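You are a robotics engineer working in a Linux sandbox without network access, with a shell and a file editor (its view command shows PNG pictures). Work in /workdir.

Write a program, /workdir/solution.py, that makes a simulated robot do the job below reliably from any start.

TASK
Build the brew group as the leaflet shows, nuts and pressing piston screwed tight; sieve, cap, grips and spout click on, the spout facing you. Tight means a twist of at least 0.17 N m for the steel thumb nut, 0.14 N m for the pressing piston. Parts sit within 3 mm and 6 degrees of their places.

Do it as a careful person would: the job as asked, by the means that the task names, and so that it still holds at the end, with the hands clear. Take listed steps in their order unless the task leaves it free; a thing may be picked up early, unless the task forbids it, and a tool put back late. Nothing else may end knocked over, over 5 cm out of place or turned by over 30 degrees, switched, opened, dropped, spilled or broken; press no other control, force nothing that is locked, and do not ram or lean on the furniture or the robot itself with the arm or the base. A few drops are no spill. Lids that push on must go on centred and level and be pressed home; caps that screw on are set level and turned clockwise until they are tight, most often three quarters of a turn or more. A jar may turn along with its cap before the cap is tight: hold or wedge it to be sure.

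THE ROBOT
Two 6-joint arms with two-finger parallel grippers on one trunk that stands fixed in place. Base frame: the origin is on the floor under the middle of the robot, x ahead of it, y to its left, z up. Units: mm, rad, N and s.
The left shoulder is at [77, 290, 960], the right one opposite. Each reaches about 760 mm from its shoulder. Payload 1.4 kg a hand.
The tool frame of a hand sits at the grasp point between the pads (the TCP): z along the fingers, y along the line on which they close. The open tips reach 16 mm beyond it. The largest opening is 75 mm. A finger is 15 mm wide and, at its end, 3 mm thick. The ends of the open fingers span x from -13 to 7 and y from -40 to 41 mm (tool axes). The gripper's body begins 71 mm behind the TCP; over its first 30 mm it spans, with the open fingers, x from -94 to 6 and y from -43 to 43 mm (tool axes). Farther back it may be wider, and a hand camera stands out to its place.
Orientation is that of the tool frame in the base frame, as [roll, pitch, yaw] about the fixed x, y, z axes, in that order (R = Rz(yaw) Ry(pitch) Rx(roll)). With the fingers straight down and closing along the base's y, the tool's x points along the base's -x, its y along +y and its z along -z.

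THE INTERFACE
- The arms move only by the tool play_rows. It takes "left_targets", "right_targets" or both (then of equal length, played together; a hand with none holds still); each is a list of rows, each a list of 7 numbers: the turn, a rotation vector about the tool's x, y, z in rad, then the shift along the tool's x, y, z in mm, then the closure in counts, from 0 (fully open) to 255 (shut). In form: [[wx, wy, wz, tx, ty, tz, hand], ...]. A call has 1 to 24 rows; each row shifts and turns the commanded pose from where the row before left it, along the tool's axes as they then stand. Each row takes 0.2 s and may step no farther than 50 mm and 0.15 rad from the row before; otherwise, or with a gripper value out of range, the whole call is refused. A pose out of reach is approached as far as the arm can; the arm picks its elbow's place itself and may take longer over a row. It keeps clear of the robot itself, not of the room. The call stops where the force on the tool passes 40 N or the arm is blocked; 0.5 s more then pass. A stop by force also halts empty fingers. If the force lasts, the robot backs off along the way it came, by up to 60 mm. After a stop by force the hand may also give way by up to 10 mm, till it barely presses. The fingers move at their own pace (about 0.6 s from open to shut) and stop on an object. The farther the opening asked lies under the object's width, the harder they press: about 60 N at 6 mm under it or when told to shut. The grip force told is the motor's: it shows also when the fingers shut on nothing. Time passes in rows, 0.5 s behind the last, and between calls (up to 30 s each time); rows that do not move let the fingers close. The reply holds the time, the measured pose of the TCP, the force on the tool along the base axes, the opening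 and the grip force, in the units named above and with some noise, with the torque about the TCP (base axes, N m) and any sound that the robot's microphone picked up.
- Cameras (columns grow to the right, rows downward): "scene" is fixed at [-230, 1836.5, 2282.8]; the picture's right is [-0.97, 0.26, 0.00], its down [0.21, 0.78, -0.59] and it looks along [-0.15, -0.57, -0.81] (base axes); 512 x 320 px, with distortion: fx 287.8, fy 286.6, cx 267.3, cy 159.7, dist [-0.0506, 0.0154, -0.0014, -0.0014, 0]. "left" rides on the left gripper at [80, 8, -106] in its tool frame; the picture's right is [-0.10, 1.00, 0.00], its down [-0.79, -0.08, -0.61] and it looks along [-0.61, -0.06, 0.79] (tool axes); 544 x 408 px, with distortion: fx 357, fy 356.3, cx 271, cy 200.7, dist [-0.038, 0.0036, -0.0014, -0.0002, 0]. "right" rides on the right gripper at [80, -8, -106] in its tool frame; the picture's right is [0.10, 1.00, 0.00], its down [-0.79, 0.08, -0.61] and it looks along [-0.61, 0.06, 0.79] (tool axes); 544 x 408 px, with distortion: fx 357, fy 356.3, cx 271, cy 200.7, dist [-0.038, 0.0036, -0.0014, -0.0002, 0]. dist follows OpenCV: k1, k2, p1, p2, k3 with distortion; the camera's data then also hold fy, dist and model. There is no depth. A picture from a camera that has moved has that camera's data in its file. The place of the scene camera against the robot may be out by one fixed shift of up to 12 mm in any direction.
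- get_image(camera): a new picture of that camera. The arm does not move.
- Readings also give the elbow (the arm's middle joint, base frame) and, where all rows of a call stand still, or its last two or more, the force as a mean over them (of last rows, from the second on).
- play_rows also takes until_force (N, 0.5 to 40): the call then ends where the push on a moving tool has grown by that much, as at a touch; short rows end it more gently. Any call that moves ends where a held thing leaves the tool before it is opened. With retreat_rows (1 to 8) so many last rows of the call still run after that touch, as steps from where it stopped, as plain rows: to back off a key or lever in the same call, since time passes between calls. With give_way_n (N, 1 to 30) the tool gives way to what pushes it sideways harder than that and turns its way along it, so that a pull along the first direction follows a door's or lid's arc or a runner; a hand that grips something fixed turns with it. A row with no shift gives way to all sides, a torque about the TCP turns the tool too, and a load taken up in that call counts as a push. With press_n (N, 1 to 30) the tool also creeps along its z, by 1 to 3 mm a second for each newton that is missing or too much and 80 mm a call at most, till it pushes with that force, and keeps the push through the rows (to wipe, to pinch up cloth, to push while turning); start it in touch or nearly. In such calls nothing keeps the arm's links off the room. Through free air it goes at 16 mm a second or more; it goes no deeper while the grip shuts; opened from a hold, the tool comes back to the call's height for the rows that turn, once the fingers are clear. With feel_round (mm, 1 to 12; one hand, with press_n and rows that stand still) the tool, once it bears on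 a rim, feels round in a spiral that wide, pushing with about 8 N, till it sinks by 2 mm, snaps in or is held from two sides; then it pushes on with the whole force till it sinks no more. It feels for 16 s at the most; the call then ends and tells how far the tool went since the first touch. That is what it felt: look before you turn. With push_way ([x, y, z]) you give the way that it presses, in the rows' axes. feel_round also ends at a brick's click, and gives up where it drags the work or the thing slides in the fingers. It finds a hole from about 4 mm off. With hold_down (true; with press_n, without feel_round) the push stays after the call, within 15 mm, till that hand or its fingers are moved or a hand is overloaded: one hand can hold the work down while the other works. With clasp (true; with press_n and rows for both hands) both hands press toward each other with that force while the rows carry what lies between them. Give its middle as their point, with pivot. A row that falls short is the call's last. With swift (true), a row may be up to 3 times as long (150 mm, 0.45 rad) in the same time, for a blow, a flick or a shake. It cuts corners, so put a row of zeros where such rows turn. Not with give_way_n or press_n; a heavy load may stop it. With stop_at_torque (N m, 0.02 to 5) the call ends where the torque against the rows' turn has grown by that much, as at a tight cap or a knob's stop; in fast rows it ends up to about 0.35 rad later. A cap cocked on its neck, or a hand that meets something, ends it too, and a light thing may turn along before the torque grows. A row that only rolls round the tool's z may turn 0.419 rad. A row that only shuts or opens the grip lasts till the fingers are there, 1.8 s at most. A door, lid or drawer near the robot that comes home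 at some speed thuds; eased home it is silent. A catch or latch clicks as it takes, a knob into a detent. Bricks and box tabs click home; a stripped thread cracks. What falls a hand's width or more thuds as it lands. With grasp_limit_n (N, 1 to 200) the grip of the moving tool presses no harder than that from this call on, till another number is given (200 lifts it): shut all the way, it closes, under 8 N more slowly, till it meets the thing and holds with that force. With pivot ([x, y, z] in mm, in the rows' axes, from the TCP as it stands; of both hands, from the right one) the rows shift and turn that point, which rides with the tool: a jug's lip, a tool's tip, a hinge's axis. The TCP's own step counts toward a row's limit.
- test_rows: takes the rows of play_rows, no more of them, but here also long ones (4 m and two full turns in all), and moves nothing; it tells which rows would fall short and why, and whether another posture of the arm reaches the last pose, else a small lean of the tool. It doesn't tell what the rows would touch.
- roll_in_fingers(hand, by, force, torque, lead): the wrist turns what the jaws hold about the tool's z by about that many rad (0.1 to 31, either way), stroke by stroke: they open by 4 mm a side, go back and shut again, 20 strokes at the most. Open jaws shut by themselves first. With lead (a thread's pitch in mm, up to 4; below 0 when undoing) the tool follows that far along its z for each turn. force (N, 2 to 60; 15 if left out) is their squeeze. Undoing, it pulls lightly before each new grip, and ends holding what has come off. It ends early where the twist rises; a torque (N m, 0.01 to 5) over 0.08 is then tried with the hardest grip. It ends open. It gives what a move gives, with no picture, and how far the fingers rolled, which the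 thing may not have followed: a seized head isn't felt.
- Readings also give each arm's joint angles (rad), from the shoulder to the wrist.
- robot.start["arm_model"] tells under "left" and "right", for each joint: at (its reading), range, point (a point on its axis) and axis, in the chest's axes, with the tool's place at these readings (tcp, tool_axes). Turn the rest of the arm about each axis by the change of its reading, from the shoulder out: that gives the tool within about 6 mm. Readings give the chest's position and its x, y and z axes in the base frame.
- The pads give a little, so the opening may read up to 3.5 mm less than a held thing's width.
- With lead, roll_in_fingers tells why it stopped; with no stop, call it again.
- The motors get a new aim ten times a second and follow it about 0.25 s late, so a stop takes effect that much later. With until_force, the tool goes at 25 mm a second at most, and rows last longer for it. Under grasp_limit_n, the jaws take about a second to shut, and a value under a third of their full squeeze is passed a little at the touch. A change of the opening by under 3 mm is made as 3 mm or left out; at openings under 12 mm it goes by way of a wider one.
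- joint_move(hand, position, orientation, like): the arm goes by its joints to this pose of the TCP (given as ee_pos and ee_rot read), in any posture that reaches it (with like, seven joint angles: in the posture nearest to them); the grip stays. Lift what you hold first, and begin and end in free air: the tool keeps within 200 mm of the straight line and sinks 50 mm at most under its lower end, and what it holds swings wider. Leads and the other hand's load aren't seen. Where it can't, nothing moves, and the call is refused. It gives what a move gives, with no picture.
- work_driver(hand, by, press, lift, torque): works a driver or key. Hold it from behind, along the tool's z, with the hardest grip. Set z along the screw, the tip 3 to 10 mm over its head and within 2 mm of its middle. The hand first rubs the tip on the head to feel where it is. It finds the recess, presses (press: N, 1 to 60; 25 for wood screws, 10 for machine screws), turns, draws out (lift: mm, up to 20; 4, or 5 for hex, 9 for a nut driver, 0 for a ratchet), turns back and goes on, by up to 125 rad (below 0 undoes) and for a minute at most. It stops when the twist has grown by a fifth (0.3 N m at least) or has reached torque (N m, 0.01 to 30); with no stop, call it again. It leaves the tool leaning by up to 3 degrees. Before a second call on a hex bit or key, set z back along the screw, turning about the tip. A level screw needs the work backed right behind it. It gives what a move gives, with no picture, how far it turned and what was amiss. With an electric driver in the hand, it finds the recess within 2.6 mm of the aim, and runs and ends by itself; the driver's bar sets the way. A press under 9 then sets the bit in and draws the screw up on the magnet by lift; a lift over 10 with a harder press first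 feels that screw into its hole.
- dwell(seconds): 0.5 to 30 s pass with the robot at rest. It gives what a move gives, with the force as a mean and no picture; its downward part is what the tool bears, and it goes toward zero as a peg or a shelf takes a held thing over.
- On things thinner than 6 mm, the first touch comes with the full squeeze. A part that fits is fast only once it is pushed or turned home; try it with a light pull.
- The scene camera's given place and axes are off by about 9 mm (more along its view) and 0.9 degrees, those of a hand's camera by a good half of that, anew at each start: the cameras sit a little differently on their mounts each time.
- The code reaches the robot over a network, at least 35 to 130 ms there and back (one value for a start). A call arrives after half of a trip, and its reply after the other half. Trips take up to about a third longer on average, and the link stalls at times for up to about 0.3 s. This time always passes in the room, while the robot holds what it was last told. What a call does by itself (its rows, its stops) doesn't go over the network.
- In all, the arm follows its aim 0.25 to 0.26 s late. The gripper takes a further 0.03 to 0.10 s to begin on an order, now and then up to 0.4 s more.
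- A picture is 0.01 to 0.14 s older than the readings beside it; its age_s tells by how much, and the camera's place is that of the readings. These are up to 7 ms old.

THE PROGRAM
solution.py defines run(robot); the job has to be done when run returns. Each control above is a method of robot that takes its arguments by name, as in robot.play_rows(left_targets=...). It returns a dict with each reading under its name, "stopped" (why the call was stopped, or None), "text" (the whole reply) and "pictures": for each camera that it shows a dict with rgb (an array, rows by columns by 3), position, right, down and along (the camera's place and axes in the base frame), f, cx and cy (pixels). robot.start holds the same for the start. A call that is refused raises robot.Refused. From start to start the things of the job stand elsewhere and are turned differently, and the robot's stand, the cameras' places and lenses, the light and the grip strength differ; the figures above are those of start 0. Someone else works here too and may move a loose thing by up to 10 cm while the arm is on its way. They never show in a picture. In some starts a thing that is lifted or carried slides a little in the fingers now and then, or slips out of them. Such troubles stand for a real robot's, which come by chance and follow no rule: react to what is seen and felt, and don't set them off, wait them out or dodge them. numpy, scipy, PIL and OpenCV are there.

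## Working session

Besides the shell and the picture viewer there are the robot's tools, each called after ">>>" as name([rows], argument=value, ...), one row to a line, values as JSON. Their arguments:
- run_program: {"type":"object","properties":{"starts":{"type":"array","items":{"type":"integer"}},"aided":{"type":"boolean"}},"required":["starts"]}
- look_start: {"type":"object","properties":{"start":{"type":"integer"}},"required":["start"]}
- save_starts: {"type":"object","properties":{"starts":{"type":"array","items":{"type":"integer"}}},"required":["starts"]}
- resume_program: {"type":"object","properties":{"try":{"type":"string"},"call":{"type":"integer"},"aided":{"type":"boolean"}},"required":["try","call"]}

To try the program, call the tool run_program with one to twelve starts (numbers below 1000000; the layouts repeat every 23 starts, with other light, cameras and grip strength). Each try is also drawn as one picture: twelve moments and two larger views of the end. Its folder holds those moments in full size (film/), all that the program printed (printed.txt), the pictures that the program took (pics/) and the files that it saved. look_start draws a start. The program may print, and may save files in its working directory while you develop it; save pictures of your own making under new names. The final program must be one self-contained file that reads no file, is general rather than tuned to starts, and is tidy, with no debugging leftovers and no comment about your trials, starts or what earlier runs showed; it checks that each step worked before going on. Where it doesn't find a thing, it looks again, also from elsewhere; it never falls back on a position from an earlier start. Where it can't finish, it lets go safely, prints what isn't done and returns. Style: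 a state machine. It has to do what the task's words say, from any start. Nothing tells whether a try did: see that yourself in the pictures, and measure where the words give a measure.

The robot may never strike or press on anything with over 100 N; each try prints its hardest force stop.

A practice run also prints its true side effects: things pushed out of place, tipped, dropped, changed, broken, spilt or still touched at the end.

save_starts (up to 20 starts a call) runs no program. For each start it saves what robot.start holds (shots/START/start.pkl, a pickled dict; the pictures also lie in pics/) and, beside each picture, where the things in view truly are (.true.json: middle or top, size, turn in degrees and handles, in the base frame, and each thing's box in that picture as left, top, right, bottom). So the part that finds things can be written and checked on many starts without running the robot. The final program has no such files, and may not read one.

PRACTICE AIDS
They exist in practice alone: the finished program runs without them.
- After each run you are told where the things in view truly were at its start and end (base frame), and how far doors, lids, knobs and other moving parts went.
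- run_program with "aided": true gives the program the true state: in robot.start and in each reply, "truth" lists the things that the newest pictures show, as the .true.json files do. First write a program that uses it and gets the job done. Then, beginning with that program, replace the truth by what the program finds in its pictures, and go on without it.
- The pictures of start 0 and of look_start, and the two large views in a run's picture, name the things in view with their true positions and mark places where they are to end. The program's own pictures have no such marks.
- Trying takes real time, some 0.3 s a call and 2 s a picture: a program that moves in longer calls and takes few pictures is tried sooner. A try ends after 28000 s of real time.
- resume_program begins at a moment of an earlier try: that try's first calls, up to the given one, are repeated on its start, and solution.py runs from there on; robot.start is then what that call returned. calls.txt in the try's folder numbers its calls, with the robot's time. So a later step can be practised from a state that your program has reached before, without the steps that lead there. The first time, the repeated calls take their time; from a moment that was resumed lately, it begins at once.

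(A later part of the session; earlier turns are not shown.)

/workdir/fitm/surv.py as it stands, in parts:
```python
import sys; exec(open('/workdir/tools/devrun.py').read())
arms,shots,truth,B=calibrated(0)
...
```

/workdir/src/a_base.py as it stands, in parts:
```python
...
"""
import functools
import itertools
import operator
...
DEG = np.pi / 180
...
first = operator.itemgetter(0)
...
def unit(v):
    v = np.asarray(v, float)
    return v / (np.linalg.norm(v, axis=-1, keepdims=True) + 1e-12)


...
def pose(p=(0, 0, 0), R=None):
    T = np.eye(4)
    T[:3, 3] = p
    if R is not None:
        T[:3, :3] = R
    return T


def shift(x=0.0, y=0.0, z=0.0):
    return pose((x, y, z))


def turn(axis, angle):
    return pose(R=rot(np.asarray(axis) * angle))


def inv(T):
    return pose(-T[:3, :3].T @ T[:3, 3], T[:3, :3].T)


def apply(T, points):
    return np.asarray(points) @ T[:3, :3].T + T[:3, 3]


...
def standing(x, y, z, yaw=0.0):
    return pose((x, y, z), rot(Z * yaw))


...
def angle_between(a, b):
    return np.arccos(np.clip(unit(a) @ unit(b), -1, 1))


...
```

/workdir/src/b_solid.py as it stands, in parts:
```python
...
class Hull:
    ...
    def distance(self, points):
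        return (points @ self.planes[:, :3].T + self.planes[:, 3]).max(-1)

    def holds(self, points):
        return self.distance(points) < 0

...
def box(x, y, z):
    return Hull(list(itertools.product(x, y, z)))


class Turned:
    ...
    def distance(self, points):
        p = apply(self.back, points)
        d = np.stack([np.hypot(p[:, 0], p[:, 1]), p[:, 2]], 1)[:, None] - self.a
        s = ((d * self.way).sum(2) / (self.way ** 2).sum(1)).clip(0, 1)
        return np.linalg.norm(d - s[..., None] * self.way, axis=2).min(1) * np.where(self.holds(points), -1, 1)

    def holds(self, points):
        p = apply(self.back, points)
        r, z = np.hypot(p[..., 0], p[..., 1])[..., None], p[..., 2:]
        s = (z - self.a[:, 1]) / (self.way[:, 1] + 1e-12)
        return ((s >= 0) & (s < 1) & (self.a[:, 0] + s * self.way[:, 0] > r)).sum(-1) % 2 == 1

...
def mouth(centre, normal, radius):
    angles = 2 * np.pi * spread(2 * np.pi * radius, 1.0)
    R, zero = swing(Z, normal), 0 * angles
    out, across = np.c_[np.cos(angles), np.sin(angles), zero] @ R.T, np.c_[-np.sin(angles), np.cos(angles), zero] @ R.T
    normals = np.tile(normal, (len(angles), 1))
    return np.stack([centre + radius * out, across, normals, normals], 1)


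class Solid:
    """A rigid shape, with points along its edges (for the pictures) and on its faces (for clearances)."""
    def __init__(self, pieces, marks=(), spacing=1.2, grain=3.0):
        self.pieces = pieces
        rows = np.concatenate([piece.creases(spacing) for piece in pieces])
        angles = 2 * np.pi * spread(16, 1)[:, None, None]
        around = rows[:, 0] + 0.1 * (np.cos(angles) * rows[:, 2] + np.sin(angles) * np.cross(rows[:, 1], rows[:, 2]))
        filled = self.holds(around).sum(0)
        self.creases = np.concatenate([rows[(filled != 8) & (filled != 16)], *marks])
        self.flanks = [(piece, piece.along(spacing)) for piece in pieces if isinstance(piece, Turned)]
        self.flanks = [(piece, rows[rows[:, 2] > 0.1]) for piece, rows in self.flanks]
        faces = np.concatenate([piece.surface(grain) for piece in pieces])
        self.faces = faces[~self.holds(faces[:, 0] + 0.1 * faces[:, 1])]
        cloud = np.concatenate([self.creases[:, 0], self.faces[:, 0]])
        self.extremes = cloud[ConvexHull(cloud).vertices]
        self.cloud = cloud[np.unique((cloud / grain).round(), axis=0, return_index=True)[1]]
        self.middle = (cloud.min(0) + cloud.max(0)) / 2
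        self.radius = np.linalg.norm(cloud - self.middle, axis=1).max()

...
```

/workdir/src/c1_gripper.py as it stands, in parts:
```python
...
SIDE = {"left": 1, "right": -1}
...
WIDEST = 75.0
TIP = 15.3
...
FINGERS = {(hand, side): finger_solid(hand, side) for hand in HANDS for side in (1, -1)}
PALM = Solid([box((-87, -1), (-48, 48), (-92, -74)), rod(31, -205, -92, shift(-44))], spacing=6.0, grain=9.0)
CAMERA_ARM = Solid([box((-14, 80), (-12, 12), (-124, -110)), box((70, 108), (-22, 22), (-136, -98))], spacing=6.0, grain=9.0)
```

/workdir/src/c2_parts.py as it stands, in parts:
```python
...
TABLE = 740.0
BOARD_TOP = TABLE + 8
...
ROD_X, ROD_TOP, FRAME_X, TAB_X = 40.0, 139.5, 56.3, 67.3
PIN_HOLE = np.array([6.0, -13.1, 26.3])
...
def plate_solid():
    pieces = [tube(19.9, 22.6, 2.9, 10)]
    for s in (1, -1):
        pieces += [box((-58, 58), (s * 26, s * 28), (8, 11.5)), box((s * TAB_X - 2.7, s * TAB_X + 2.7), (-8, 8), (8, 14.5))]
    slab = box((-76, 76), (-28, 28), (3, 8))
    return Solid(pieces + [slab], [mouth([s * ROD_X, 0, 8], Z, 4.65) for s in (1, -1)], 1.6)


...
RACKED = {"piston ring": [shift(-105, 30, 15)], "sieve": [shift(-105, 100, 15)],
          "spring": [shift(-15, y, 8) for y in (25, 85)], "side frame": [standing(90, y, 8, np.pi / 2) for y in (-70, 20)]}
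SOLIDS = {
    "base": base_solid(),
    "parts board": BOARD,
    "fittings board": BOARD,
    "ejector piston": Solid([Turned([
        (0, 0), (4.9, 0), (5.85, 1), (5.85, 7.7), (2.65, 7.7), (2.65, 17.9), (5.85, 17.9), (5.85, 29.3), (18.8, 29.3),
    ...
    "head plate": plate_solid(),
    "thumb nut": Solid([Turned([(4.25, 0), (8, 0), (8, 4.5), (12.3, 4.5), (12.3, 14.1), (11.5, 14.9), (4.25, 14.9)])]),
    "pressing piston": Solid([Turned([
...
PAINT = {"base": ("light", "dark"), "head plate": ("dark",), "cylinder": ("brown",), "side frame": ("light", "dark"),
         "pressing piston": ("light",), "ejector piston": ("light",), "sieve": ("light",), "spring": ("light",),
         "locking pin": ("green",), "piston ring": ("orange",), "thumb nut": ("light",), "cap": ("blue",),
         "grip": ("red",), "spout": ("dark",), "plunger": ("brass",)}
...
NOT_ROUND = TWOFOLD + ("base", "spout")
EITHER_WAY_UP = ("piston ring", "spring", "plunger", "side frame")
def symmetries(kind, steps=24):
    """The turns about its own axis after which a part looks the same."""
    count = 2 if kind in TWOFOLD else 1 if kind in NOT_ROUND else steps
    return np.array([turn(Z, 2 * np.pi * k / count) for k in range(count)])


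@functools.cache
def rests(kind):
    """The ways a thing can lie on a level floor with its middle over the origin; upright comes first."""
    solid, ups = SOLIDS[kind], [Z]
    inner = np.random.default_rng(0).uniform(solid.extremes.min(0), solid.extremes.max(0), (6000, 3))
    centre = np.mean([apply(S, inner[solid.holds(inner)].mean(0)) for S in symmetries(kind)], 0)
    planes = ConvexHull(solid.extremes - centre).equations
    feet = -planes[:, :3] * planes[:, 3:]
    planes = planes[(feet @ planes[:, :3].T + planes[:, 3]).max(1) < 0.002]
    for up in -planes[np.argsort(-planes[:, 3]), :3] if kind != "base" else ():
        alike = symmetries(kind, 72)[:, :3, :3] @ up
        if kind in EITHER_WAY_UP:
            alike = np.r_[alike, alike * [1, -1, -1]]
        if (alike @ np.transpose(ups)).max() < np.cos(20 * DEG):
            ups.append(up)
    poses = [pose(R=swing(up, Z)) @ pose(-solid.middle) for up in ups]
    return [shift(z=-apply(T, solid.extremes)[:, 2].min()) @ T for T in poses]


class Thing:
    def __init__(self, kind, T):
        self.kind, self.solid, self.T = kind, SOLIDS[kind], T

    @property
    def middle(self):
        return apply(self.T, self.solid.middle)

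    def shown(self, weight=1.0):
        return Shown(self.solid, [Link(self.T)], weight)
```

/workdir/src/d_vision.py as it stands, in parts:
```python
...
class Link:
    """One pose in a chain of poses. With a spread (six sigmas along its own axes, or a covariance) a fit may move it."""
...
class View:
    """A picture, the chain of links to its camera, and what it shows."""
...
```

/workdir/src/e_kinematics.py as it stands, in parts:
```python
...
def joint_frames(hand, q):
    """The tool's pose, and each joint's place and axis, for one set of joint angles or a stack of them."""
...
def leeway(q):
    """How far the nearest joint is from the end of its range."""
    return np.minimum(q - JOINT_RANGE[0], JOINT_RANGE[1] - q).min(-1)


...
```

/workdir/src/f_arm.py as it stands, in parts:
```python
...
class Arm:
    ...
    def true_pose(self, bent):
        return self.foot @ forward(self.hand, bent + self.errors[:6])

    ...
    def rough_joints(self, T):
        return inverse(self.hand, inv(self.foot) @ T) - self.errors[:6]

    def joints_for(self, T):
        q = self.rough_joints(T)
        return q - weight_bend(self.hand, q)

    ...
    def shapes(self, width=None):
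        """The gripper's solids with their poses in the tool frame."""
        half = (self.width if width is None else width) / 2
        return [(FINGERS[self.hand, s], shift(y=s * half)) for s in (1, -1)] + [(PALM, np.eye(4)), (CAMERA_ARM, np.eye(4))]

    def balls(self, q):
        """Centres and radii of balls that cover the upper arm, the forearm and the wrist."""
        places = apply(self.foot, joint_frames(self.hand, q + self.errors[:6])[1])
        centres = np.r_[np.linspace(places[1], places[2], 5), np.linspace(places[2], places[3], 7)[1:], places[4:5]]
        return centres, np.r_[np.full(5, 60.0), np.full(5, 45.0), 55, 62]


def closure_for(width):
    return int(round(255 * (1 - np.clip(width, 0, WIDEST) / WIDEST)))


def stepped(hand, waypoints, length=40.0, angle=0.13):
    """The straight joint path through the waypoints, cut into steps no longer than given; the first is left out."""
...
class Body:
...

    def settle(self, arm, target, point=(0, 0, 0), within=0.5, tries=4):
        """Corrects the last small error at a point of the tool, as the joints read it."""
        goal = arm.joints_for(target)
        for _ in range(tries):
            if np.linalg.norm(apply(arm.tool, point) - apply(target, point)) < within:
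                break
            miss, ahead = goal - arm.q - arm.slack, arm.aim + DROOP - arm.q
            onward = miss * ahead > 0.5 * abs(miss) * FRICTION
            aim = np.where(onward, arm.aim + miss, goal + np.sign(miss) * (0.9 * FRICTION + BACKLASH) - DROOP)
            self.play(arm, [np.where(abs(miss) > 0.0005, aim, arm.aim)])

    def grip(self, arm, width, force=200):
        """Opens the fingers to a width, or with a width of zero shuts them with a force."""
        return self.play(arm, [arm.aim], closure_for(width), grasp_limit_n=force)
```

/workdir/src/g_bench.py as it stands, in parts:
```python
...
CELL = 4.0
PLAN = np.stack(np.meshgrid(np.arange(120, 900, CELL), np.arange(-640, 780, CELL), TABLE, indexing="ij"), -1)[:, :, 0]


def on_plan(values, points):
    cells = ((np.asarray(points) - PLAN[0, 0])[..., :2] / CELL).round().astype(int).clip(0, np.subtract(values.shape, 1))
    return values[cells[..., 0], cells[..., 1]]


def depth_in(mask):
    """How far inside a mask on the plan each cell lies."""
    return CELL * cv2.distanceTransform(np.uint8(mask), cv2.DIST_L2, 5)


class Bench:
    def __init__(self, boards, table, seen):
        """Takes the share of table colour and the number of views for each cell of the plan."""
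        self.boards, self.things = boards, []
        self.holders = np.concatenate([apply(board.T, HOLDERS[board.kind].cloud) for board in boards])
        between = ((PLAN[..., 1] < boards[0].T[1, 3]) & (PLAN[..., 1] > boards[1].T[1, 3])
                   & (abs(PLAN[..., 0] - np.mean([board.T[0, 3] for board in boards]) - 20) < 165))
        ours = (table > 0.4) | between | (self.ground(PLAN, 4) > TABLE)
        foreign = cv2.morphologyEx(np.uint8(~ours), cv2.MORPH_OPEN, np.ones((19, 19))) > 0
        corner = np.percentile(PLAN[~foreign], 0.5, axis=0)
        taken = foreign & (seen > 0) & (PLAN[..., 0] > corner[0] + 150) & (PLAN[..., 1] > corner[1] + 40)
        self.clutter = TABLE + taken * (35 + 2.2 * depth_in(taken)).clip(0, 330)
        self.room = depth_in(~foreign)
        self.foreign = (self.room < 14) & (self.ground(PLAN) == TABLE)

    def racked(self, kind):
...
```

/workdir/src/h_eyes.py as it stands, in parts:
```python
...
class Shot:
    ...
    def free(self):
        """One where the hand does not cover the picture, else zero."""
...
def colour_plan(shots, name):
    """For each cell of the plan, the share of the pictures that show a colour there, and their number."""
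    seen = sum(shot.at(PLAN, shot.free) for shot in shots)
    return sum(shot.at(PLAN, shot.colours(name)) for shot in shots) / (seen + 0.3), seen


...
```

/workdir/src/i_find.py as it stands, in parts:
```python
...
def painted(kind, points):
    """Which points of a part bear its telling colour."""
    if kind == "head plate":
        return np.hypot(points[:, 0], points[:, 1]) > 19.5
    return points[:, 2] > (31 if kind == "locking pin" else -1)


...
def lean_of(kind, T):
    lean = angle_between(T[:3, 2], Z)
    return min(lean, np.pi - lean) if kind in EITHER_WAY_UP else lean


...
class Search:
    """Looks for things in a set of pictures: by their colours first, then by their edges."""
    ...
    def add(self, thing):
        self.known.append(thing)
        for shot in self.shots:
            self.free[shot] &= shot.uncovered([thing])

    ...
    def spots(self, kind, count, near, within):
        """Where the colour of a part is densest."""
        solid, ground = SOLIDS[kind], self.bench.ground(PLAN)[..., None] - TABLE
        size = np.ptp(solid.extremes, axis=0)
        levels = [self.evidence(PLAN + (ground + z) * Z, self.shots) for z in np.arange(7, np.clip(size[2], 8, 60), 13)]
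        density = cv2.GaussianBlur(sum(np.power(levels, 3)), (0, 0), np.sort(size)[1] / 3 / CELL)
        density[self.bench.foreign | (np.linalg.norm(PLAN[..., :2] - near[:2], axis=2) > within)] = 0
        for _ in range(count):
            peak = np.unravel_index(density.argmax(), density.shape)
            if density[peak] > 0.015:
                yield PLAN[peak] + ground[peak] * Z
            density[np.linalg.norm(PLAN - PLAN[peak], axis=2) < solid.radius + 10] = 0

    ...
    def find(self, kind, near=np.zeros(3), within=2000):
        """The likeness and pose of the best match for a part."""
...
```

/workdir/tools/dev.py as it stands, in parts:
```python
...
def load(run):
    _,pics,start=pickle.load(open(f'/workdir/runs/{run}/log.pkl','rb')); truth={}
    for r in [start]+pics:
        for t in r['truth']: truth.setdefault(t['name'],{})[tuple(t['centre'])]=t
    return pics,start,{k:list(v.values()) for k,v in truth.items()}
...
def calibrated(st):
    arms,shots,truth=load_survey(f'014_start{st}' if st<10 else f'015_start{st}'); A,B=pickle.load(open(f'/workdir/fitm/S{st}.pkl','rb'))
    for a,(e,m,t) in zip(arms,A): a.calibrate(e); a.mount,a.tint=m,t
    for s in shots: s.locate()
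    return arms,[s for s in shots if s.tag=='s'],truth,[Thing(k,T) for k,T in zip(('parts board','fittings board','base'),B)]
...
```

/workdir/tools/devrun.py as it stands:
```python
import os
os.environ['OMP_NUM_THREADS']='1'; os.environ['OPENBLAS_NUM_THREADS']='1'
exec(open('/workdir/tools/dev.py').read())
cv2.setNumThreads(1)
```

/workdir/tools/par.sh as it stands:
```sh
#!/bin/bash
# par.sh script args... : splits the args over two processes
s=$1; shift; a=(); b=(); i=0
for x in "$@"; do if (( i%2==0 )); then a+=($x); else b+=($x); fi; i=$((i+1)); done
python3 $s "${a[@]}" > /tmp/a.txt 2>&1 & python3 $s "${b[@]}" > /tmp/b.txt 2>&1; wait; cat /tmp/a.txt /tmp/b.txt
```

```bash
cd /workdir && python3 - <<'E'
p='src/g_bench.py'; s=open(p).read()
s=s.replace("(table > 0.4)","(table > 0.6)")
s=s.replace("""        self.foreign = (self.room < 14) & (self.ground(PLAN) == TABLE)
""","""        self.foreign = (self.room < 10) & (self.ground(PLAN) == TABLE)
""")
s=s.replace("""

def on_plan""","""
IN_REACH = np.any([np.linalg.norm((PLAN - shoulder)[..., :2], axis=2) < 710 for shoulder in SHOULDERS.values()], 0)


def on_plan""",1).replace("[:, :, 0]\n\nIN_REACH","[:, :, 0]\nIN_REACH")
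open(p,'w').write(s)
p='src/i_find.py'; s=open(p).read()
s=s.replace("density[self.bench.foreign | (","density[self.bench.foreign | ~IN_REACH | (")
open(p,'w').write(s)
p='src/f_arm.py'; s=open(p).read()
a=s.index("    def balls(self, q):"); b=s.index("def closure_for")
s=s[:a]+'''    def balls(self, q):
        """Centres and radii of balls that cover the upper arm, the forearm, the wrist and the hand."""
        T, places, _ = joint_frames(self.hand, q + self.errors[:6])
        centres = np.r_[np.linspace(places[1], places[2], 5), np.linspace(places[2], places[3], 7)[1:], places[4:5],
                        apply(T, HAND_BALLS[:, :3])]
        return apply(self.foot, centres), np.r_[np.full(5, 60.0), np.full(5, 45.0), 55, 62, HAND_BALLS[:, 3]]


'''+s[b:]
a=s.index("    def settle("); b=s.index("    def grip(")
s=s[:a]+s[b:]
open(p,'w').write(s)
p='src/c1_gripper.py'; s=open(p).read()
s=s.rstrip()+'''
HAND_BALLS = np.array([(-44, 0, -125, 45), (-44, 0, -75, 72), (-12, 0, -15, 48), (88, 0, -117, 35), (35, 0, -117, 25)], float)


'''
open(p,'w').write(s)
p='src/c2_parts.py'; s=open(p).read()
s=s.replace('''    def shown(self''','''    @property
    def cloud(self):
        return apply(self.T, self.solid.cloud)

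    def shown(self''')
open(p,'w').write(s)
E
cat > src/j_space.py <<'E'
# ---------------------------------------------------------------- free space, paths and viewpoints

TRUNK = (box((-140, 130), (-385, 385), (900, 962)), box((-60, 45), (-45, 45), (0, 2000)))
AMPLE = 20.0
HAND_CORNERS = np.r_[PALM.extremes[::4], CAMERA_ARM.pieces[1].corners, [(-94, y, -54) for y in (-45, 45)]]


def hand_pose(p, heading, pitch=0.0, lean=0.0):
    """Fingers down and their backs toward the heading, then pitched toward the heading."""
    return pose(p) @ turn(Z, heading) @ turn(X, lean) @ turn(Y, np.pi - pitch)


def parking(arm):
    return arm.joints_for(hand_pose((290, 440 * SIDE[arm.hand], 990), 0.2 * SIDE[arm.hand]))


class Space:
    """What one arm has to keep clear of."""

    def __init__(self, arm, bench, but=None, balls=()):
        self.arm, self.bench, self.balls = arm, bench, list(balls)
        clouds = [thing.cloud for thing in bench.things if thing is not but and thing is not arm.held]
        self.points = np.concatenate([bench.holders, *clouds])
        self.tree = cKDTree(self.points)
        self.top = self.points[:, 2].max()

    def gap(self, solid, T, points):
        """How far a solid is from the points, up to what is ample."""
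        local = apply(inv(T), points)
        local = local[(abs(local - solid.middle) < solid.half + AMPLE).all(1)]
        return solid.distance(local).min() if len(local) else AMPLE

    def height(self, points):
        """How far the lowest of the points is above the table, the boards and the foreign things."""
        floor = on_plan(self.bench.clutter, points)
        if points[:, 2].min() < BOARD_TOP + 2 * AMPLE:
            floor = np.maximum(floor, self.bench.ground(points, 2))
        return (points[:, 2] - floor).min()

    def clearance(self, q, width=None):
        """The room round the arm, its hand and what it holds. The larger parts count as larger than they are."""
        arm, T = self.arm, self.arm.true_pose(q)
        centres, radii = arm.balls(q)
        gaps = [AMPLE, (self.tree.query(centres[5:12], distance_upper_bound=100)[0] - radii[5:12]).min() - 5,
                self.height(centres[5:12] - radii[5:12, None] * (Z - 0.7 * X))]
        gaps += [(piece.distance(centres[7:]) - radii[7:]).min() - 5 for piece in TRUNK]
        gaps += [(np.linalg.norm(centres[:, None] - c, axis=2) - radii[:, None] - r).min() - 10 for c, r in self.balls]
        if min(gaps) < 0:
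            return min(gaps)
        low, high = (centres - radii[:, None])[12:].min(0) - AMPLE, (centres + radii[:, None])[12:].max(0) + AMPLE
        points = self.points[self.points[:, 2] > low[2]]
        points = points[((points > low) & (points < high)).all(1)]
        for (solid, place), margin in zip(arm.shapes(width), (0, 0, 4, 4)):
            gaps += [self.gap(solid, T @ place, points) - margin, self.height(apply(T @ place, solid.extremes)) + 2 - 1.5 * margin]
        if arm.held:
            cloud = apply(T @ arm.in_hand, arm.held.solid.cloud[::3])
            gaps += [self.tree.query(cloud, distance_upper_bound=AMPLE)[0].min() - 2, self.height(cloud)]
            gaps += [(np.linalg.norm(cloud[::5, None] - c, axis=2) - r).min() for c, r in self.balls]
        return min(gaps)

    def passable(self, a, b, ends):
        """Whether a straight joint path is free. Near the ends of the whole way it may be as tight as they are."""
        path = np.array(stepped(self.arm.hand, [a, b], 12, 0.08))
        for q in path[np.argsort(np.arange(len(path)) * 0.618 % 1)]:
            here = self.arm.true_pose(q)[:3, 3]
            if self.clearance(q) < min(12, *[gap - 1.5 + 0.12 * np.linalg.norm(here - end) for end, gap in ends]):
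                return False
        return True

    def over(self, q):
        """Postures above a posture, some of them drawn back toward the shoulder."""
        T = self.arm.true_pose(q)
        back = unit((SHOULDERS[self.arm.hand] - T[:3, 3]) * [1, 1, 0])
        moves = [up * Z + inward * back for up, inward in ((35, 0), (80, 0), (40, 60), (140, 0), (110, 70), (190, 60), (190, 150))]
        postures = self.arm.rough_joints(np.array([pose(move) @ T for move in moves + [-60 * T[:3, 2]]]))
        postures[:, 3] = postures[:, 3].clip(-1.48, 1.48)
        return [*postures[leeway(postures) > 0.03], q - [0, 0.3, 0, 0, 0, 0]]

    def path(self, goal):
        """The shortest free way over a few postures from where the arm is to a goal, or None."""
        start = self.arm.q
        home = parking(self.arm)
        nodes = np.array([start, goal, *self.over(start), *self.over(goal), *[np.r_[q[0], home[1:]] for q in (start, goal)]])
        ends = [(self.arm.true_pose(q)[:3, 3], self.clearance(q)) for q in (start, goal)]
        lengths = np.linalg.norm((nodes[:, None] - nodes) * [4, 4, 3, 2, 2, 1], axis=2) + 0.2
        ways, done = [(0.0, 0.0, [0])], set()
        while ways:
            _, length, way = heapq.heappop(ways)
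            if way[-1] in done or len(way) > 1 and not self.passable(*nodes[way[-2:]], ends):
                continue
            if way[-1] == 1:
                return nodes[way[1:]]
            done.add(way[-1])
            for k in set(range(len(nodes))) - done:
                heapq.heappush(ways, (length + lengths[way[-1], k] + lengths[k, 1] * (k != 1), length + lengths[way[-1], k], way + [k]))
        return None

    def viewpoint(self, points, distance, cameras=(), elevation=50, screens=()):
        """A posture from which the hand's camera sees the points well, and from another side than other cameras."""
        arm, middle = self.arm, points.mean(0)
        sight = unit([0, -0.14, 1])
        options = np.array(list(itertools.product(range(-165, 180, 15), range(-30, 55, 10), (1, 1.2, 1.5, 1.9))))
        poses = np.array([hand_pose(middle, heading * DEG, pitch * DEG) @ pose(-apply(arm.mount, scale * distance * sight))
                          for heading, pitch, scale in options])
        postures, eyes = arm.rough_joints(poses), (poses @ arm.mount)[:, :3, 3]
        costs = 1.5 * np.log(options[:, 2]) + abs(60 - options[:, 1] - elevation) / 90 + 0.05 * abs(postures[:, 5])
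        for camera in cameras:
            costs += 1.5 * (unit(eyes - middle) @ unit(camera[:3, 3] - middle)) ** 4
        best = np.inf, None
        for k in np.argsort(costs):
            if costs[k] < best[0] and leeway(postures[k]) > 0.07 and self.clearance(postures[k], WIDEST) > 14:
                hidden = View(None, [Link(pose(eyes[k]))], screens).hidden(points).mean()
                best = min(best, (costs[k] + 2 * hidden, postures[k]), key=first)
        return best


E
cat > src/k_grasp.py <<'E'
# ---------------------------------------------------------------- grasps

HOLDS = {  # where the fingers may close on a part: point, direction, width, how far the tips reach past, and a cost
    "ejector piston": [((0, 0, 41), X, 29.5, 5, 0), ((0, 0, 31.6), X, 37.6, 6, 0.5)],
    "locking pin": [((0, 0, 52), X, 13.9, 4, 0)],
    "piston ring": [((0, 0, 3), X, 39, 4, 0), ((0, 0, 4), X, 39, 2.5, 0.5)],
    "sieve": [((0, 0, 4), X, 37.8, 3.5, 0), ((0, 0, 4), X, 37.8, 2, 0.5)],
    "cylinder": [((0, 0, 41), Y, 52, 7, 0), ((0, 0, 26), Y, 47.1, 6, 0.7)],
    "spring": [((0, 0, 50), X, 13.4, 6, 0), ((0, 0, 42), X, 13.4, 4, 0.5)],
    "side frame": [((0, 0, 94), Y, 51.8, 10, 0), ((0, 0, 80), Y, 51.8, 1.5, 1)],
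    "head plate": [((x, 0, 7), Y, 56, 5, abs(x) / 40) for x in (0, -25, 25)],
    "thumb nut": [((0, 0, 10), X, 24.6, 4, 0)],
    "pressing piston": [((0, 0, 52), X, 27.8, 7, 0), ((0, 0, 27.7), X, 46, 6, 1.5)],
    "plunger": [((0, 0, 26), X, 11.8, 4, 0), ((0, 0, 22), X, 11.8, 3.5, 0.5)],
    "cap": [((0, 0, 8), X, 23.9, 5, 0)],
    "spout": [((0, 0, 10), X, 15.8, 6, 0), ((0, -12, 14.1), Y, 39.8, 4, 1)],
    "grip": [((0, 0, 7.3), Y, 30, 4, 0), ((0, 0, 7.3), X, 14, 4, 0.3)],
}
Grasp = collections.namedtuple("Grasp", "T width cost")
Move = collections.namedtuple("Move", "cost arm grasp pick opening goal")


@functools.cache
def grasps(kind):
    """The tool poses, in a part's frame, that hold it with nothing but the pads touching."""
    found = []
    for point, axis, width, depth, cost in HOLDS[kind]:
        for sign, tilt in itertools.product((1, -1) if kind in NOT_ROUND else (1,), np.arange(-180, 180, 10) * DEG):
            T = pose(point, np.c_[np.cross(sign * axis, -Z), sign * axis, -Z]) @ turn(Y, tilt) @ shift(0.2 * depth - 1, 0, depth - TIP)
            cloud = apply(inv(T), SOLIDS[kind].cloud)
            fingers = min(FINGERS["left", s].distance(cloud - s * width / 2 * Y).min() for s in (1, -1))
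            if fingers > -0.4 and cloud[cloud[:, 0] < 110, 2].min() > -56:
                found.append(Grasp(T, width, cost))
    return found


def alike(kind, T):
    """All the poses in which a part lies just as it does at T."""
    if kind not in NOT_ROUND:
        T = T @ turn(Z, np.arctan2(T[2, 1], T[2, 0]))
    poses = T @ symmetries(kind)
    if kind in EITHER_WAY_UP:
        poses = np.concatenate([poses, poses @ shift(z=2 * SOLIDS[kind].middle[2]) @ turn(X, np.pi)])
    return poses


def strain(arm, tools, ways):
    """How awkward tool poses are for an arm that also has to get away from them along the ways; inf where it cannot."""
    postures = arm.rough_joints(tools)
    spare = np.min([leeway(postures)] + [leeway(arm.rough_joints(pose(way) @ tools)) + 0.03 for way in ways], 0)
    lowest = (tools[..., 2, :3] @ HAND_CORNERS.T).min(-1) + tools[..., 2, 3]
    cost = (3 * (0.25 - spare).clip(0) + 0.08 * postures[..., 5] ** 2 + 0.3 * postures[..., 4] ** 2
            + 0.6 * np.arccos(-tools[..., 2, 2].clip(-1, 1)) ** 2 + 3 * tools[..., 2, 1] ** 2)
    return np.where((spare > 0.08) & (lowest > TABLE + 4) & (abs(tools[..., 2, 1]) < 0.5), cost, np.inf)


def tightness(space, tool, way, width):
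    """The least clearance along a straight way from a tool pose."""
    least = AMPLE
    for share in np.linspace(0, 1, int(np.linalg.norm(way) / 18) + 2):
        least = min(least, space.clearance(space.arm.rough_joints(pose(share * way) @ tool), width))
        if least < 0:
            break
    return least


def cheapest(costs, surcharge, limit=np.inf, most=40):
    """The least cost and its index, where a surcharge that takes time to reckon is added as needed."""
    best = limit, None
    for k in np.argsort(costs)[:most]:
        if costs[k] < best[0] - 0.05:
            best = min(best, (costs[k] + surcharge(k), k), key=first)
    return best if best[1] is not None else (np.inf, None)


class Handling:
    """The ways in which the arms can take one part and bring it to its seat, or to a better place on the bench."""

    def __init__(self, arms, bench, thing, step, seat):
        self.bench, self.thing, self.step, self.seat = bench, thing, step, seat
        self.kind, self.grasps = thing.kind, grasps(thing.kind)
        self.holds = np.array([grasp.T for grasp in self.grasps])[:, None]
        self.spaces = {arm: Space(arm, bench, thing) for arm in arms}
        self.pairs = list(itertools.product(arms, range(len(self.grasps))))
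        self.way_in = (step.depth + 8) * step.outward(seat)
        self.picks, self.places = alike(self.kind, thing.T) @ self.holds, seat @ symmetries(self.kind) @ self.holds
        own = np.array([[grasp.cost] for grasp in self.grasps])
        tilt = np.arccos(-self.places[..., 2, 2].clip(-1, 1))
        self.pick_strain = {arm: strain(arm, self.picks, [LIFT * Z]) + own for arm in arms}
        self.place_strain = {arm: strain(arm, self.places, [self.way_in]) + step.fuss * tilt ** 2 for arm in arms}
        self.pick, self.place = functools.cache(self.pick), functools.cache(self.place)

    def opening(self, arm, tool, width):
        """A surcharge for a tight spot, and how wide to open the fingers there."""
        best = np.inf, 0
        for spare in (10, 6, 3.5):
            opening = min(width + 2 * spare, WIDEST)
            gap = tightness(self.spaces[arm], tool, LIFT * Z, opening)
            best = min(best, (0.2 * max(5 - gap, 0) + 0.08 * (10 - spare) if gap > 0.5 else np.inf, opening))
            if gap > 4 or gap < -8:
                break
        return best

    def pick(self, arm, g):
        return cheapest(self.pick_strain[arm][g], lambda k: self.opening(arm, self.picks[g, k], self.grasps[g].width)[0])

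    def place(self, arm, g):
        def surcharge(k):
            gap = tightness(self.spaces[arm], self.places[g, k], self.way_in, self.grasps[g].width + 2 * LET_GO)
            return 0.2 * max(4 - gap, 0) if gap > 0.5 else np.inf
        return cheapest(self.place_strain[arm][g], surcharge)

    def move(self, cost, arm, g, goal):
        tool = self.picks[g, self.pick(arm, g)[1]]
        return Move(cost, arm, self.grasps[g], tool, self.opening(arm, tool, self.grasps[g].width)[1], goal)

    def to_seat(self):
        """The best move straight to the seat, or None."""
        least = np.array([self.pick_strain[arm][g].min() + self.place_strain[arm][g].min() for arm, g in self.pairs])
        cost, k = cheapest(least, lambda k: self.pick(*self.pairs[k])[0] + self.place(*self.pairs[k])[0] - least[k])
        if k is None:
            return None
        arm, g = self.pairs[k]
        return self.move(cost, arm, g, self.places[g, self.place(arm, g)[1]] @ inv(self.grasps[g].T))

    def free_spots(self, allowed):
        """Level places with room round them: one handy for each arm, and one between them."""
        bench, radius = self.bench, self.thing.solid.radius
        taken = np.zeros(PLAN.shape[:2], bool)
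        taken[cells_of(next(iter(self.spaces.values())).points)] = True
        ground = bench.ground(PLAN)
        level = np.maximum(depth_in(ground > TABLE), depth_in(ground == TABLE))
        room = np.minimum(depth_in(~taken), bench.room - 10) - radius
        worth = np.where(allowed & (level > radius + 8) & (room > 12), 5 * room.clip(None, 50), -np.inf)
        for anchor in ((430, 290), (430, -270), (400, 0)):
            cell = np.unravel_index((worth - np.linalg.norm(PLAN[..., :2] - anchor, axis=2)).argmax(), worth.shape)
            if np.isfinite(worth[cell]):
                yield np.r_[PLAN[cell][:2], ground[cell]]

    def prospects(self, poses):
        """What it would cost to bring the part to its seat from each of the poses; where it cannot be, how it leans."""
        tools = np.array([alike(self.kind, T) for T in poses])[:, None] @ self.holds
        own = np.array([grasp.cost for grasp in self.grasps])
        costs = [strain(arm, tools, [LIFT * Z]).min(2) + own + [self.place(arm, g)[0] for g in range(len(own))]
                 for arm in self.spaces]
        return np.minimum(np.min(costs, (0, 2)), 12 + 4 * lean_of(self.kind, poses[0]))

    def to_bench(self, allowed=True):
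        """The best move to a place on the bench, or None. A part may be let go tilted where it drops into its rest."""
        options, extremes = [], self.thing.solid.extremes
        for spot, rest in itertools.product(self.free_spots(allowed), rests(self.kind)):
            poses = np.array([standing(*spot, yaw) @ rest for yaw in np.arange(0, 360, 20) * DEG])
            round_ = self.kind not in NOT_ROUND and abs(rest[2, 2]) > 0.99
            after = np.resize(self.prospects(poses[:1] if round_ else poses), len(poses))
            for arm, g in self.pairs:
                least, axis = self.pick_strain[arm][g].min(), (rest @ self.grasps[g].T)[:3, 1]
                for tilt in (0, -10, 10, -20, 20, -30, 30) if np.isfinite(least) and abs(axis[2]) < 0.5 else ():
                    tipped = turn(unit(axis * [1, 1, 0]), tilt * DEG) @ rest
                    if tilt == 0 or falls_back(self.kind, rest, turn(unit(axis * [1, 1, 0]), 1.4 * tilt * DEG) @ rest):
                        goals = poses @ inv(rest) @ shift(z=-apply(tipped, extremes)[:, 2].min()) @ tipped
                        costs = least + after + strain(arm, goals @ self.grasps[g].T, [LIFT * Z]) + abs(tilt) / 60
                        options += [(costs[k], arm, g, goals[k]) for k in np.argsort(costs)[:4] if np.isfinite(costs[k])]

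        def surcharge(k):
            _, arm, g, goal = options[k]
            extra = self.pick(arm, g)[0] - self.pick_strain[arm][g].min()
            if np.isfinite(extra):
                gap = tightness(self.spaces[arm], goal @ self.grasps[g].T, LIFT * Z, min(self.grasps[g].width + 16, WIDEST))
                extra += 0.2 * max(4 - gap, 0) if gap > 0.5 else np.inf
            return extra

        cost, k = cheapest(np.array([option[0] for option in options]), surcharge, most=600)
        return None if k is None else self.move(cost, *options[k][1:])


E
python3 - <<'E'
p='/workdir/src/a_base.py'; s=open(p).read()
s=s.replace("import functools\n","import collections\nimport functools\nimport heapq\n"); open(p,'w').write(s)
p='/workdir/src/b_solid.py'; s=open(p).read()
s=s.replace("        self.middle = (cloud.min(0) + cloud.max(0)) / 2\n","        self.middle, self.half = (cloud.min(0) + cloud.max(0)) / 2, np.ptp(cloud, axis=0) / 2\n"); open(p,'w').write(s)
p='/workdir/src/g_bench.py'; s=open(p).read()
a=s.index("def on_plan"); b=s.index("def depth_in")
s=s[:a]+'''def cells_of(points):
    cells = ((np.asarray(points)[..., :2] - PLAN[0, 0, :2]) / CELL).round().astype(int)
    return cells[..., 0].clip(0, PLAN.shape[0] - 1), cells[..., 1].clip(0, PLAN.shape[1] - 1)


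def on_plan(values, points):
    return values[cells_of(points)]


'''+s[b:]; open(p,'w').write(s)
p='/workdir/src/c2_parts.py'; s=open(p).read()
a=s.index("@functools.cache\ndef rests"); b=s.index("    planes = ConvexHull(solid.extremes - centre)")
s=s[:a]+'''@functools.cache
def centre_of_mass(kind):
    solid = SOLIDS[kind]
    inner = np.random.default_rng(0).uniform(solid.middle - solid.half, solid.middle + solid.half, (6000, 3))
    return np.mean([apply(S, inner[solid.holds(inner)].mean(0)) for S in symmetries(kind)], 0)


def falls_back(kind, rest, tipped):
    """Whether a part that is tipped out of a rest sinks all the way back into it."""
    ups = unit(np.linspace(rest[2, :3], tipped[2, :3], 8))
    return (np.diff(((centre_of_mass(kind) - SOLIDS[kind].extremes) @ ups.T).max(0)) > 0).all()


@functools.cache
def rests(kind):
    """The ways a thing can lie on a level floor with its middle over the origin; upright comes first."""
    solid, centre, ups = SOLIDS[kind], centre_of_mass(kind), [Z]
'''+s[b:]
s=s.replace("alike = ","same = ").replace("np.r_[alike, alike *","np.r_[same, same *").replace("(alike @ np","(same @ np")
open(p,'w').write(s)
E
cat > src/c3_steps.py <<'E'
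# ---------------------------------------------------------------- the leaflet's steps

class Step:
    """A part, its seat on the base, how deep it goes in, and how it is made fast.

    The fuss tells how much a tilted hand hinders the fitting.
    """

    def __init__(self, kind, seat, depth, fuss=1.0, press=0, torque=0.0):
        self.kind, self.seat, self.depth, self.fuss, self.press, self.torque = kind, seat, depth, fuss, press, torque

    def outward(self, T):
        return -T[:3, 2] if self.kind == "locking pin" else T[:3, 2]


STEPS = [
    Step("ejector piston", shift(z=13.1), 26.2),
    Step("locking pin", pose(PIN_HOLE + 30.2 * Y) @ turn(X, np.pi / 2), 30.2, fuss=-0.5),
    Step("piston ring", shift(z=47), 11.1),
    Step("sieve", shift(z=53.6), 4.5, press=20),
    Step("cylinder", shift(z=39.9), 99.6),
    *[Step("spring", shift(s * ROD_X, 0, 59.5), 80) for s in (1, -1)],
    *[Step("side frame", shift(s * FRAME_X, 0, 13.1), 22.9) for s in (1, -1)],
    Step("head plate", shift(z=116), 20.5),
    *[Step("thumb nut", shift(s * ROD_X, 0, 124), 15.5, fuss=3, torque=0.17) for s in (-1, 1)],
    Step("pressing piston", shift(z=100), 26, fuss=3, torque=0.14),
    Step("plunger", shift(z=140), 19.6, fuss=0.5),
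    Step("cap", shift(z=160), 10, press=20),
    Step("spout", shift(z=174.9), 8.9, fuss=2, press=20),
    *[Step("grip", shift(s * TAB_X, 0, 124), 6.5, fuss=3, press=20) for s in (-1, 1)],
]
LIFT = 45.0  # how far the hand comes straight down on a part, and lifts it
LET_GO = 3.5  # how far each finger opens to let go at a seat


E
cat > fitm/plan1.py <<'E'
import sys; exec(open('/workdir/tools/devrun.py').read())
for st in map(int,sys.argv[1:]):
    arms,shots,truth,B=calibrated(st); bench=Bench(B[:2],*colour_plan(shots,'table')); f=f'/workdir/fitm/D{st}.pkl'
    if not os.path.exists(f):
        S=Search(bench,shots,[])
        for kind in PAINT:
            for n in range(2 if kind in('spring','side frame','thumb nut','grip') else 1):
                sc,T=S.find(kind)
                if sc>.42: S.add(Thing(kind,T))
                else: print('missing',kind,sc)
        pickle.dump([(t.kind,t.T) for t in S.known],open(f,'wb'))
    bench.things=[Thing(*t) for t in pickle.load(open(f,'rb'))]; base=bench.things[0]
    y=(B[0].T[1,3]+B[1].T[1,3])/2; base.T=standing(340,y-np.clip(y,-20,20),740,-np.pi/2); loose=bench.things[1:]; print(st,base.T[:2,3])
    def d(m): 
        if m is None: return 'NONE'
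        return f"{m.cost:.1f} {m.arm.hand[0]} pick{angle_between(m.pick[:3,2],-Z)/DEG:.0f} put{angle_between((m.goal@m.grasp.T)[:3,2],-Z)/DEG:.0f} w{m.grasp.width:.0f}+{m.opening-m.grasp.width:.0f}"
    for step in STEPS:
        th=next((t for t in loose if t.kind==step.kind),None)
        if th is None: bench.things.append(Thing(step.kind,base.T@step.seat)); continue
        t0=time.time(); H=Handling(arms,bench,th,step,base.T@step.seat); m=H.to_seat(); o=f'  {step.kind[:6]} L{lean_of(th.kind,th.T)/DEG:.0f} {d(m)} {time.time()-t0:.1f}s'
        if m is None or m.cost>2.5:
            m=H.to_bench(); o+=f' | {d(m)} '+(f'{m.goal[:3,3].round()} L{lean_of(th.kind,m.goal)/DEG:.0f}' if m else '')+f' {time.time()-t0:.1f}s'
        if os.environ.get('ALL') or '|' in o or m.cost>1.3: print(o,flush=True)
        loose.remove(th); th.T=base.T@step.seat
E
ALL=1 tools/par.sh fitm/plan1.py 0 5
```

```text
0 [340.    36.77]
  ejecto L1 0.7 l pick20 put20 w30+20 0.5s
  lockin L86 NONE 0.3s | 13.5 l pick36 put50 w14+20 [480.  12. 740.] L0 0.6s
  piston L0 0.9 l pick20 put20 w39+20 1.0s
  sieve L1 0.8 l pick20 put20 w38+20 0.6s
  cylind L0 0.3 l pick10 put10 w52+20 0.2s
  spring L1 0.1 l pick10 put10 w13+20 0.1s
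  spring L0 0.1 l pick10 put10 w13+20 0.0s
  side f L0 0.4 l pick0 put0 w52+20 0.2s
  side f L0 0.4 l pick0 put0 w52+20 0.0s
  head p L8 NONE 0.3s | NONE  0.8s
  thumb  L0 0.1 r pick10 put10 w25+20 0.0s
  thumb  L0 0.0 r pick0 put0 w25+20 0.0s
  pressi L0 0.1 r pick10 put10 w28+20 0.1s
  plunge L89 NONE 0.9s | 3.5 r pick41 put40 w12+12 [ 444. -272.  749.] L10 2.5s
  cap L0 0.4 r pick0 put0 w24+20 0.4s
  spout L0 1.6 r pick10 put10 w40+20 0.1s
  grip L21 2.9 r pick16 put20 w30+12 0.6s | 1.1 r pick15 put10 w14+20 [468.   0. 740.] L0 1.7s
  grip L24 1.8 r pick17 put10 w30+20 0.3s
5 [340.   130.44]
  ejecto L0 0.3 l pick20 put20 w30+20 0.2s
  lockin L90 NONE 0.4s | 13.7 l pick30 put60 w14+20 [480. 240. 740.] L0 0.9s
  piston L0 0.6 l pick20 put20 w39+20 0.5s
  sieve L1 0.5 l pick20 put20 w38+20 0.3s
  cylind L0 0.2 l pick0 put0 w52+20 0.2s
  spring L0 0.0 l pick0 put0 w13+20 0.1s
  spring L0 0.0 l pick0 put0 w13+20 0.0s
  side f L1 0.4 l pick10 put10 w52+20 0.2s
  side f L1 0.3 l pick1 put0 w52+20 0.0s
  head p L0 0.4 r pick20 put20 w56+19 0.4s
  thumb  L0 0.1 l pick0 put0 w25+20 0.0s
  thumb  L0 0.1 r pick10 put10 w25+20 0.0s
  pressi L0 0.5 r pick20 put20 w28+20 0.1s
  plunge L0 0.3 l pick0 put0 w12+20 0.2s
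  cap L132 NONE 0.0s | 24.8 r pick28 put20 w24+20 [ 428. -232.  772.] L180 1.3s
  spout L1 1.6 r pick10 put10 w16+7 0.1s
  grip L17 NONE 0.4s | 1.3 l pick23 put30 w14+20 [428. 316. 751.] L10 1.8s
  grip L6 0.5 r pick6 put10 w30+20 0.1s
```

```bash
cd /workdir && python3 - <<'E'
p='src/k_grasp.py'; s=open(p).read()
s=s.replace("""for x in (0, -25, 25)],""","""for x in (0, -25, 25)] + [((x, 0, 6), X, 57, 4, 2) for x in (-47.5, 47.5)],""")
s=s.replace("""        for spot, rest in itertools.product(self.free_spots(allowed), rests(self.kind)):
""","""        for spot, rest in itertools.product(self.free_spots(allowed), steady_rests(self.kind)):
""")
s=s.replace('''def strain(''','''def steady_rests(kind):
    """The rests to lay a part down in, each in the ways that differ to the fingers."""
    found = []
    for rest in rests(kind):
        if rest[2, 2] > -0.5:
            poses = alike(kind, rest)
            found += list(poses[::1 if kind in NOT_ROUND else 24 if rest[2, 2] > 0.99 else 12])
    return found


def strain(''')
open(p,'w').write(s)
p='src/c2_parts.py'; s=open(p).read()
s=s.replace("""    return Solid(pieces + [slab], [mouth([s * ROD_X, 0, 8], Z, 4.65) for s in (1, -1)], 1.6)
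""","""    solid = Solid(pieces + [slab], [mouth([s * ROD_X, 0, 8], Z, 4.65) for s in (1, -1)], 1.6)
    solid.cloud = solid.cloud[np.hypot(solid.cloud[:, 0], solid.cloud[:, 1]) > 19.5]
    return solid
""")
open(p,'w').write(s)
p='src/i_find.py'; s=open(p).read()
s=s.replace("""    if kind == "head plate":
        return np.hypot(points[:, 0], points[:, 1]) > 19.5
""","")
open(p,'w').write(s)
E
cat > /tmp/t.py <<'E'
import sys; exec(open('/workdir/tools/devrun.py').read())
for k in HOLDS: print(k,len(grasps(k)),[round(angle_between(r[:3,2],Z)/DEG) for r in rests(k)],end='; ')
st=0; arms,shots,truth,B=calibrated(st); bench=Bench(B[:2],*colour_plan(shots,'table'))
for x in (330,350,370):
  base=Thing('base',standing(x,40,740,-np.pi/2)); bench.things=[base,Thing('ejector piston',base.T@STEPS[0].seat)]
  th=Thing('locking pin',shift(400,300,748)@rests('locking pin')[1]); H=Handling(arms,bench,th,STEPS[1],base.T@STEPS[1].seat); print()
  for a in arms:
    for g,k in zip(*np.nonzero(np.isfinite(H.place_strain[a]))):
        T=H.places[g,k]
        if abs(T[2,1])<.1: print(a.hand[0],round(np.arcsin(T[0,2])/DEG),round(H.place_strain[a][g,k],1),[round(H.spaces[a].clearance(a.rough_joints(pose(s*H.way_in)@T),21)) for s in (0,1)],end='; ')
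E
python3 /tmp/t.py
```

```text
ejector piston 50 [0, 180, 113, 65, 90]; locking pin 36 [0, 90, 180]; piston ring 72 [0, 90]; sieve 72 [0, 180, 90]; cylinder 112 [0, 180, 86, 86, 86, 130, 130]; spring 72 [0, 90]; side frame 108 [0, 90, 90]; head plate 154 [0, 180, 90, 90]; thumb nut 36 [0, 180, 46, 90]; pressing piston 58 [0, 81, 107, 180]; plunger 72 [0, 90]; cap 36 [0, 90, 132, 180]; spout 144 [0, 90, 90, 180, 135, 135, 24, 36, 36, 90, 90]; grip 144 [0, 90, 180, 135, 90]; 
l 50 0.3 [-19, -4]; l 40 0.2 [1, -8]; l 30 0.1 [-4, -12]; l 20 0.1 [-13, -13]; l 10 0.1 [-13, -13]; l 0 0.0 [-12, -5]; l -10 0.0 [-13, -4]; l -20 0.1 [-10, -2]; r 50 0.3 [-13, -4]; r 40 0.2 [1, -8]; r 30 0.2 [-4, -12]; r 20 0.1 [-13, -13]; r 10 0.1 [-13, -13]; r 0 0.1 [-12, -5]; r -10 0.1 [-13, -4]; r -20 0.3 [-10, -2]; 
l 50 0.3 [-3, -4]; l 40 0.2 [1, -8]; l 30 0.1 [-4, -12]; l 20 0.1 [-13, -13]; l 10 0.0 [-13, -13]; l 0 0.0 [-12, -5]; l -10 0.0 [-13, -4]; l -20 0.2 [-10, -2]; r 50 0.3 [3, -4]; r 40 0.2 [1, -8]; r 30 0.1 [-4, -12]; r 20 0.1 [-13, -13]; r 10 0.1 [-13, -13]; r 0 0.1 [-12, -5]; r -10 0.1 [-13, -4]; 
l 50 0.3 [7, -4]; l 40 0.2 [1, -8]; l 30 0.1 [-4, -12]; l 20 0.1 [-13, -13]; l 10 0.0 [-13, -13]; l 0 0.0 [-12, -5]; l -10 0.0 [-13, -4]; r 50 0.3 [7, -4]; r 40 0.2 [1, -8]; r 30 0.1 [-4, -12]; r 20 0.1 [-13, -13]; r 10 0.1 [-13, -13]; r 0 0.0 [-12, -5]; r -10 0.1 [-13, -4]; 
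```

```bash
cd /workdir && python3 - <<'E'
p='src/c3_steps.py'; s=open(p).read()
a=s.index("    def outward"); b=s.index("\nSTEPS")
s=s[:a]+s[b:]; open(p,'w').write(s)
p='src/k_grasp.py'; s=open(p).read()
s=s.replace("step.outward(seat)","seat[:3, 2]").replace("(0, 0, 52), X, 13.9","(0, 0, 54), X, 13.9")
s=s.replace("""    found = []
    for point, axis""","""    found, tilts = [], np.arange(-180, 180, 6 if kind == "locking pin" else 10) * DEG
    for point, axis""").replace("else (1,), np.arange(-180, 180, 10) * DEG)","else (1,), tilts)")
open(p,'w').write(s)
E
tools/par.sh fitm/plan1.py 0 1 2 3 4 5 6 7 8 9
```

```text
0 [340.    36.77]
  lockin L86 NONE 0.6s | 13.3 l pick26 put60 w14+20 [480.  12. 740.] L0 1.2s
  head p L8 3.3 r pick23 put30 w57+18 0.5s | 3.5 r pick23 put20 w57+18 [528.  36. 742.] L10 1.4s
  plunge L89 NONE 0.9s | 3.5 r pick41 put40 w12+12 [ 444. -272.  749.] L10 3.8s
  spout L0 1.6 r pick10 put10 w40+20 0.1s
  grip L21 2.9 r pick16 put20 w30+12 0.6s | 1.1 r pick15 put10 w14+20 [468.   0. 740.] L0 1.9s
  grip L24 1.8 r pick17 put10 w30+20 0.3s
2 [340.   69.8]
  lockin L90 NONE 0.6s | 13.6 l pick39 put54 w14+20 [480.  12. 740.] L0 1.3s
  side f L0 NONE 0.0s | NONE  0.7s
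  side f L0 NONE 0.0s | NONE  0.9s
  head p L6 3.5 r pick24 put20 w57+7 0.1s | 4.0 r pick24 put40 w57+7 [532. 149. 747.] L20 1.3s
  spout L0 NONE 0.0s | 1.0 r pick20 put4 w16+20 [477. -14. 743.] L24 0.9s
  grip L0 1.6 r pick20 put20 w30+20 0.1s
4 [340.    74.47]
  lockin L90 NONE 0.4s | 13.8 l pick42 put48 w14+20 [480. 184. 740.] L0 1.0s
  side f L0 NONE 0.0s | 2.6 l pick30 put30 w52+20 [508. 176. 740.] L0 1.2s
  side f L0 NONE 0.0s | NONE  0.8s
  head p L11 1.5 r pick32 put30 w56+19 0.1s
6 [340.   131.73]
  lockin L87 NONE 0.0s | NONE  0.8s
  side f L0 NONE 0.0s | NONE  0.8s
  side f L1 1.6 l pick30 put30 w52+20 0.0s
  head p L0 2.8 r pick30 put30 w57+18 0.0s | 2.7 r pick50 put40 w56+19 [532. 100. 750.] L10 1.2s
  thumb  L0 1.4 r pick30 put30 w25+20 0.1s
  spout L90 NONE 0.1s | 6.9 l pick7 put21 w40+12 [477. 266. 747.] L70 0.9s
8 [340.    30.76]
  lockin L90 NONE 0.0s | NONE  0.7s
  side f L0 NONE 0.0s | NONE  0.6s
  side f L0 NONE 0.0s | NONE  0.7s
  head p L10 NONE 0.0s | NONE  0.4s
  spout L0 NONE 0.0s | 0.7 r pick10 put10 w16+20 [464.  -9. 740.] L0 0.7s
  grip L4 NONE 0.5s | 0.9 r pick16 put10 w30+20 [ 448. -316.  749.] L10 1.8s
  grip L90 NONE 0.0s | 2.0 r pick30 put30 w30+20 [ 448. -316.  752.] L30 1.1s
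1 [340.    25.02]
  lockin L86 NONE 0.0s | NONE  1.0s
  side f L1 NONE 0.2s | NONE  1.2s
  side f L0 NONE 0.0s | 2.4 l pick40 put40 w52+20 [508. 136. 846.] L0 1.0s
  head p L10 NONE 0.5s | NONE  1.0s
  cap L0 1.9 r pick20 put20 w24+20 1.6s
3 [340.    84.25]
  lockin L92 NONE 0.0s | NONE  0.9s
  side f L0 NONE 0.0s | NONE  0.9s
  side f L0 NONE 0.0s | NONE  1.1s
  head p L7 2.0 r pick27 put30 w56+19 0.2s
  spout L55 NONE 0.1s | NONE  0.6s
  grip L90 NONE 0.2s | 2.5 r pick40 put20 w30+20 [468.   8. 744.] L30 2.1s
5 [340.   130.44]
  lockin L90 NONE 0.7s | 13.7 l pick30 put60 w14+20 [480. 240. 740.] L0 1.6s
  cap L132 NONE 0.0s | NONE  1.3s
  spout L1 1.6 r pick10 put10 w16+7 0.1s
  grip L17 NONE 0.4s | NONE  2.0s
7 [340.    79.43]
  lockin L90 NONE 0.2s | NONE  1.0s
  side f L1 NONE 0.0s | NONE  0.9s
  side f L0 NONE 0.0s | NONE  1.0s
  spout L2 2.3 r pick29 put30 w40+12 0.0s
  grip L0 1.4 r pick20 put20 w30+20 0.2s
  grip L4 NONE 0.6s | 1.2 r pick19 put20 w30+20 [ 428. -272.  748.] L0 2.3s
missing ejector piston 0.3213504358726119
9 [340.   0.]
  lockin L86 NONE 0.1s | NONE  0.8s
  spout L90 NONE 0.0s | 7.4 r pick7 put21 w40+12 [ 450. -275.  755.] L70 1.0s
  grip L21 NONE 0.2s | NONE  1.6s
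```

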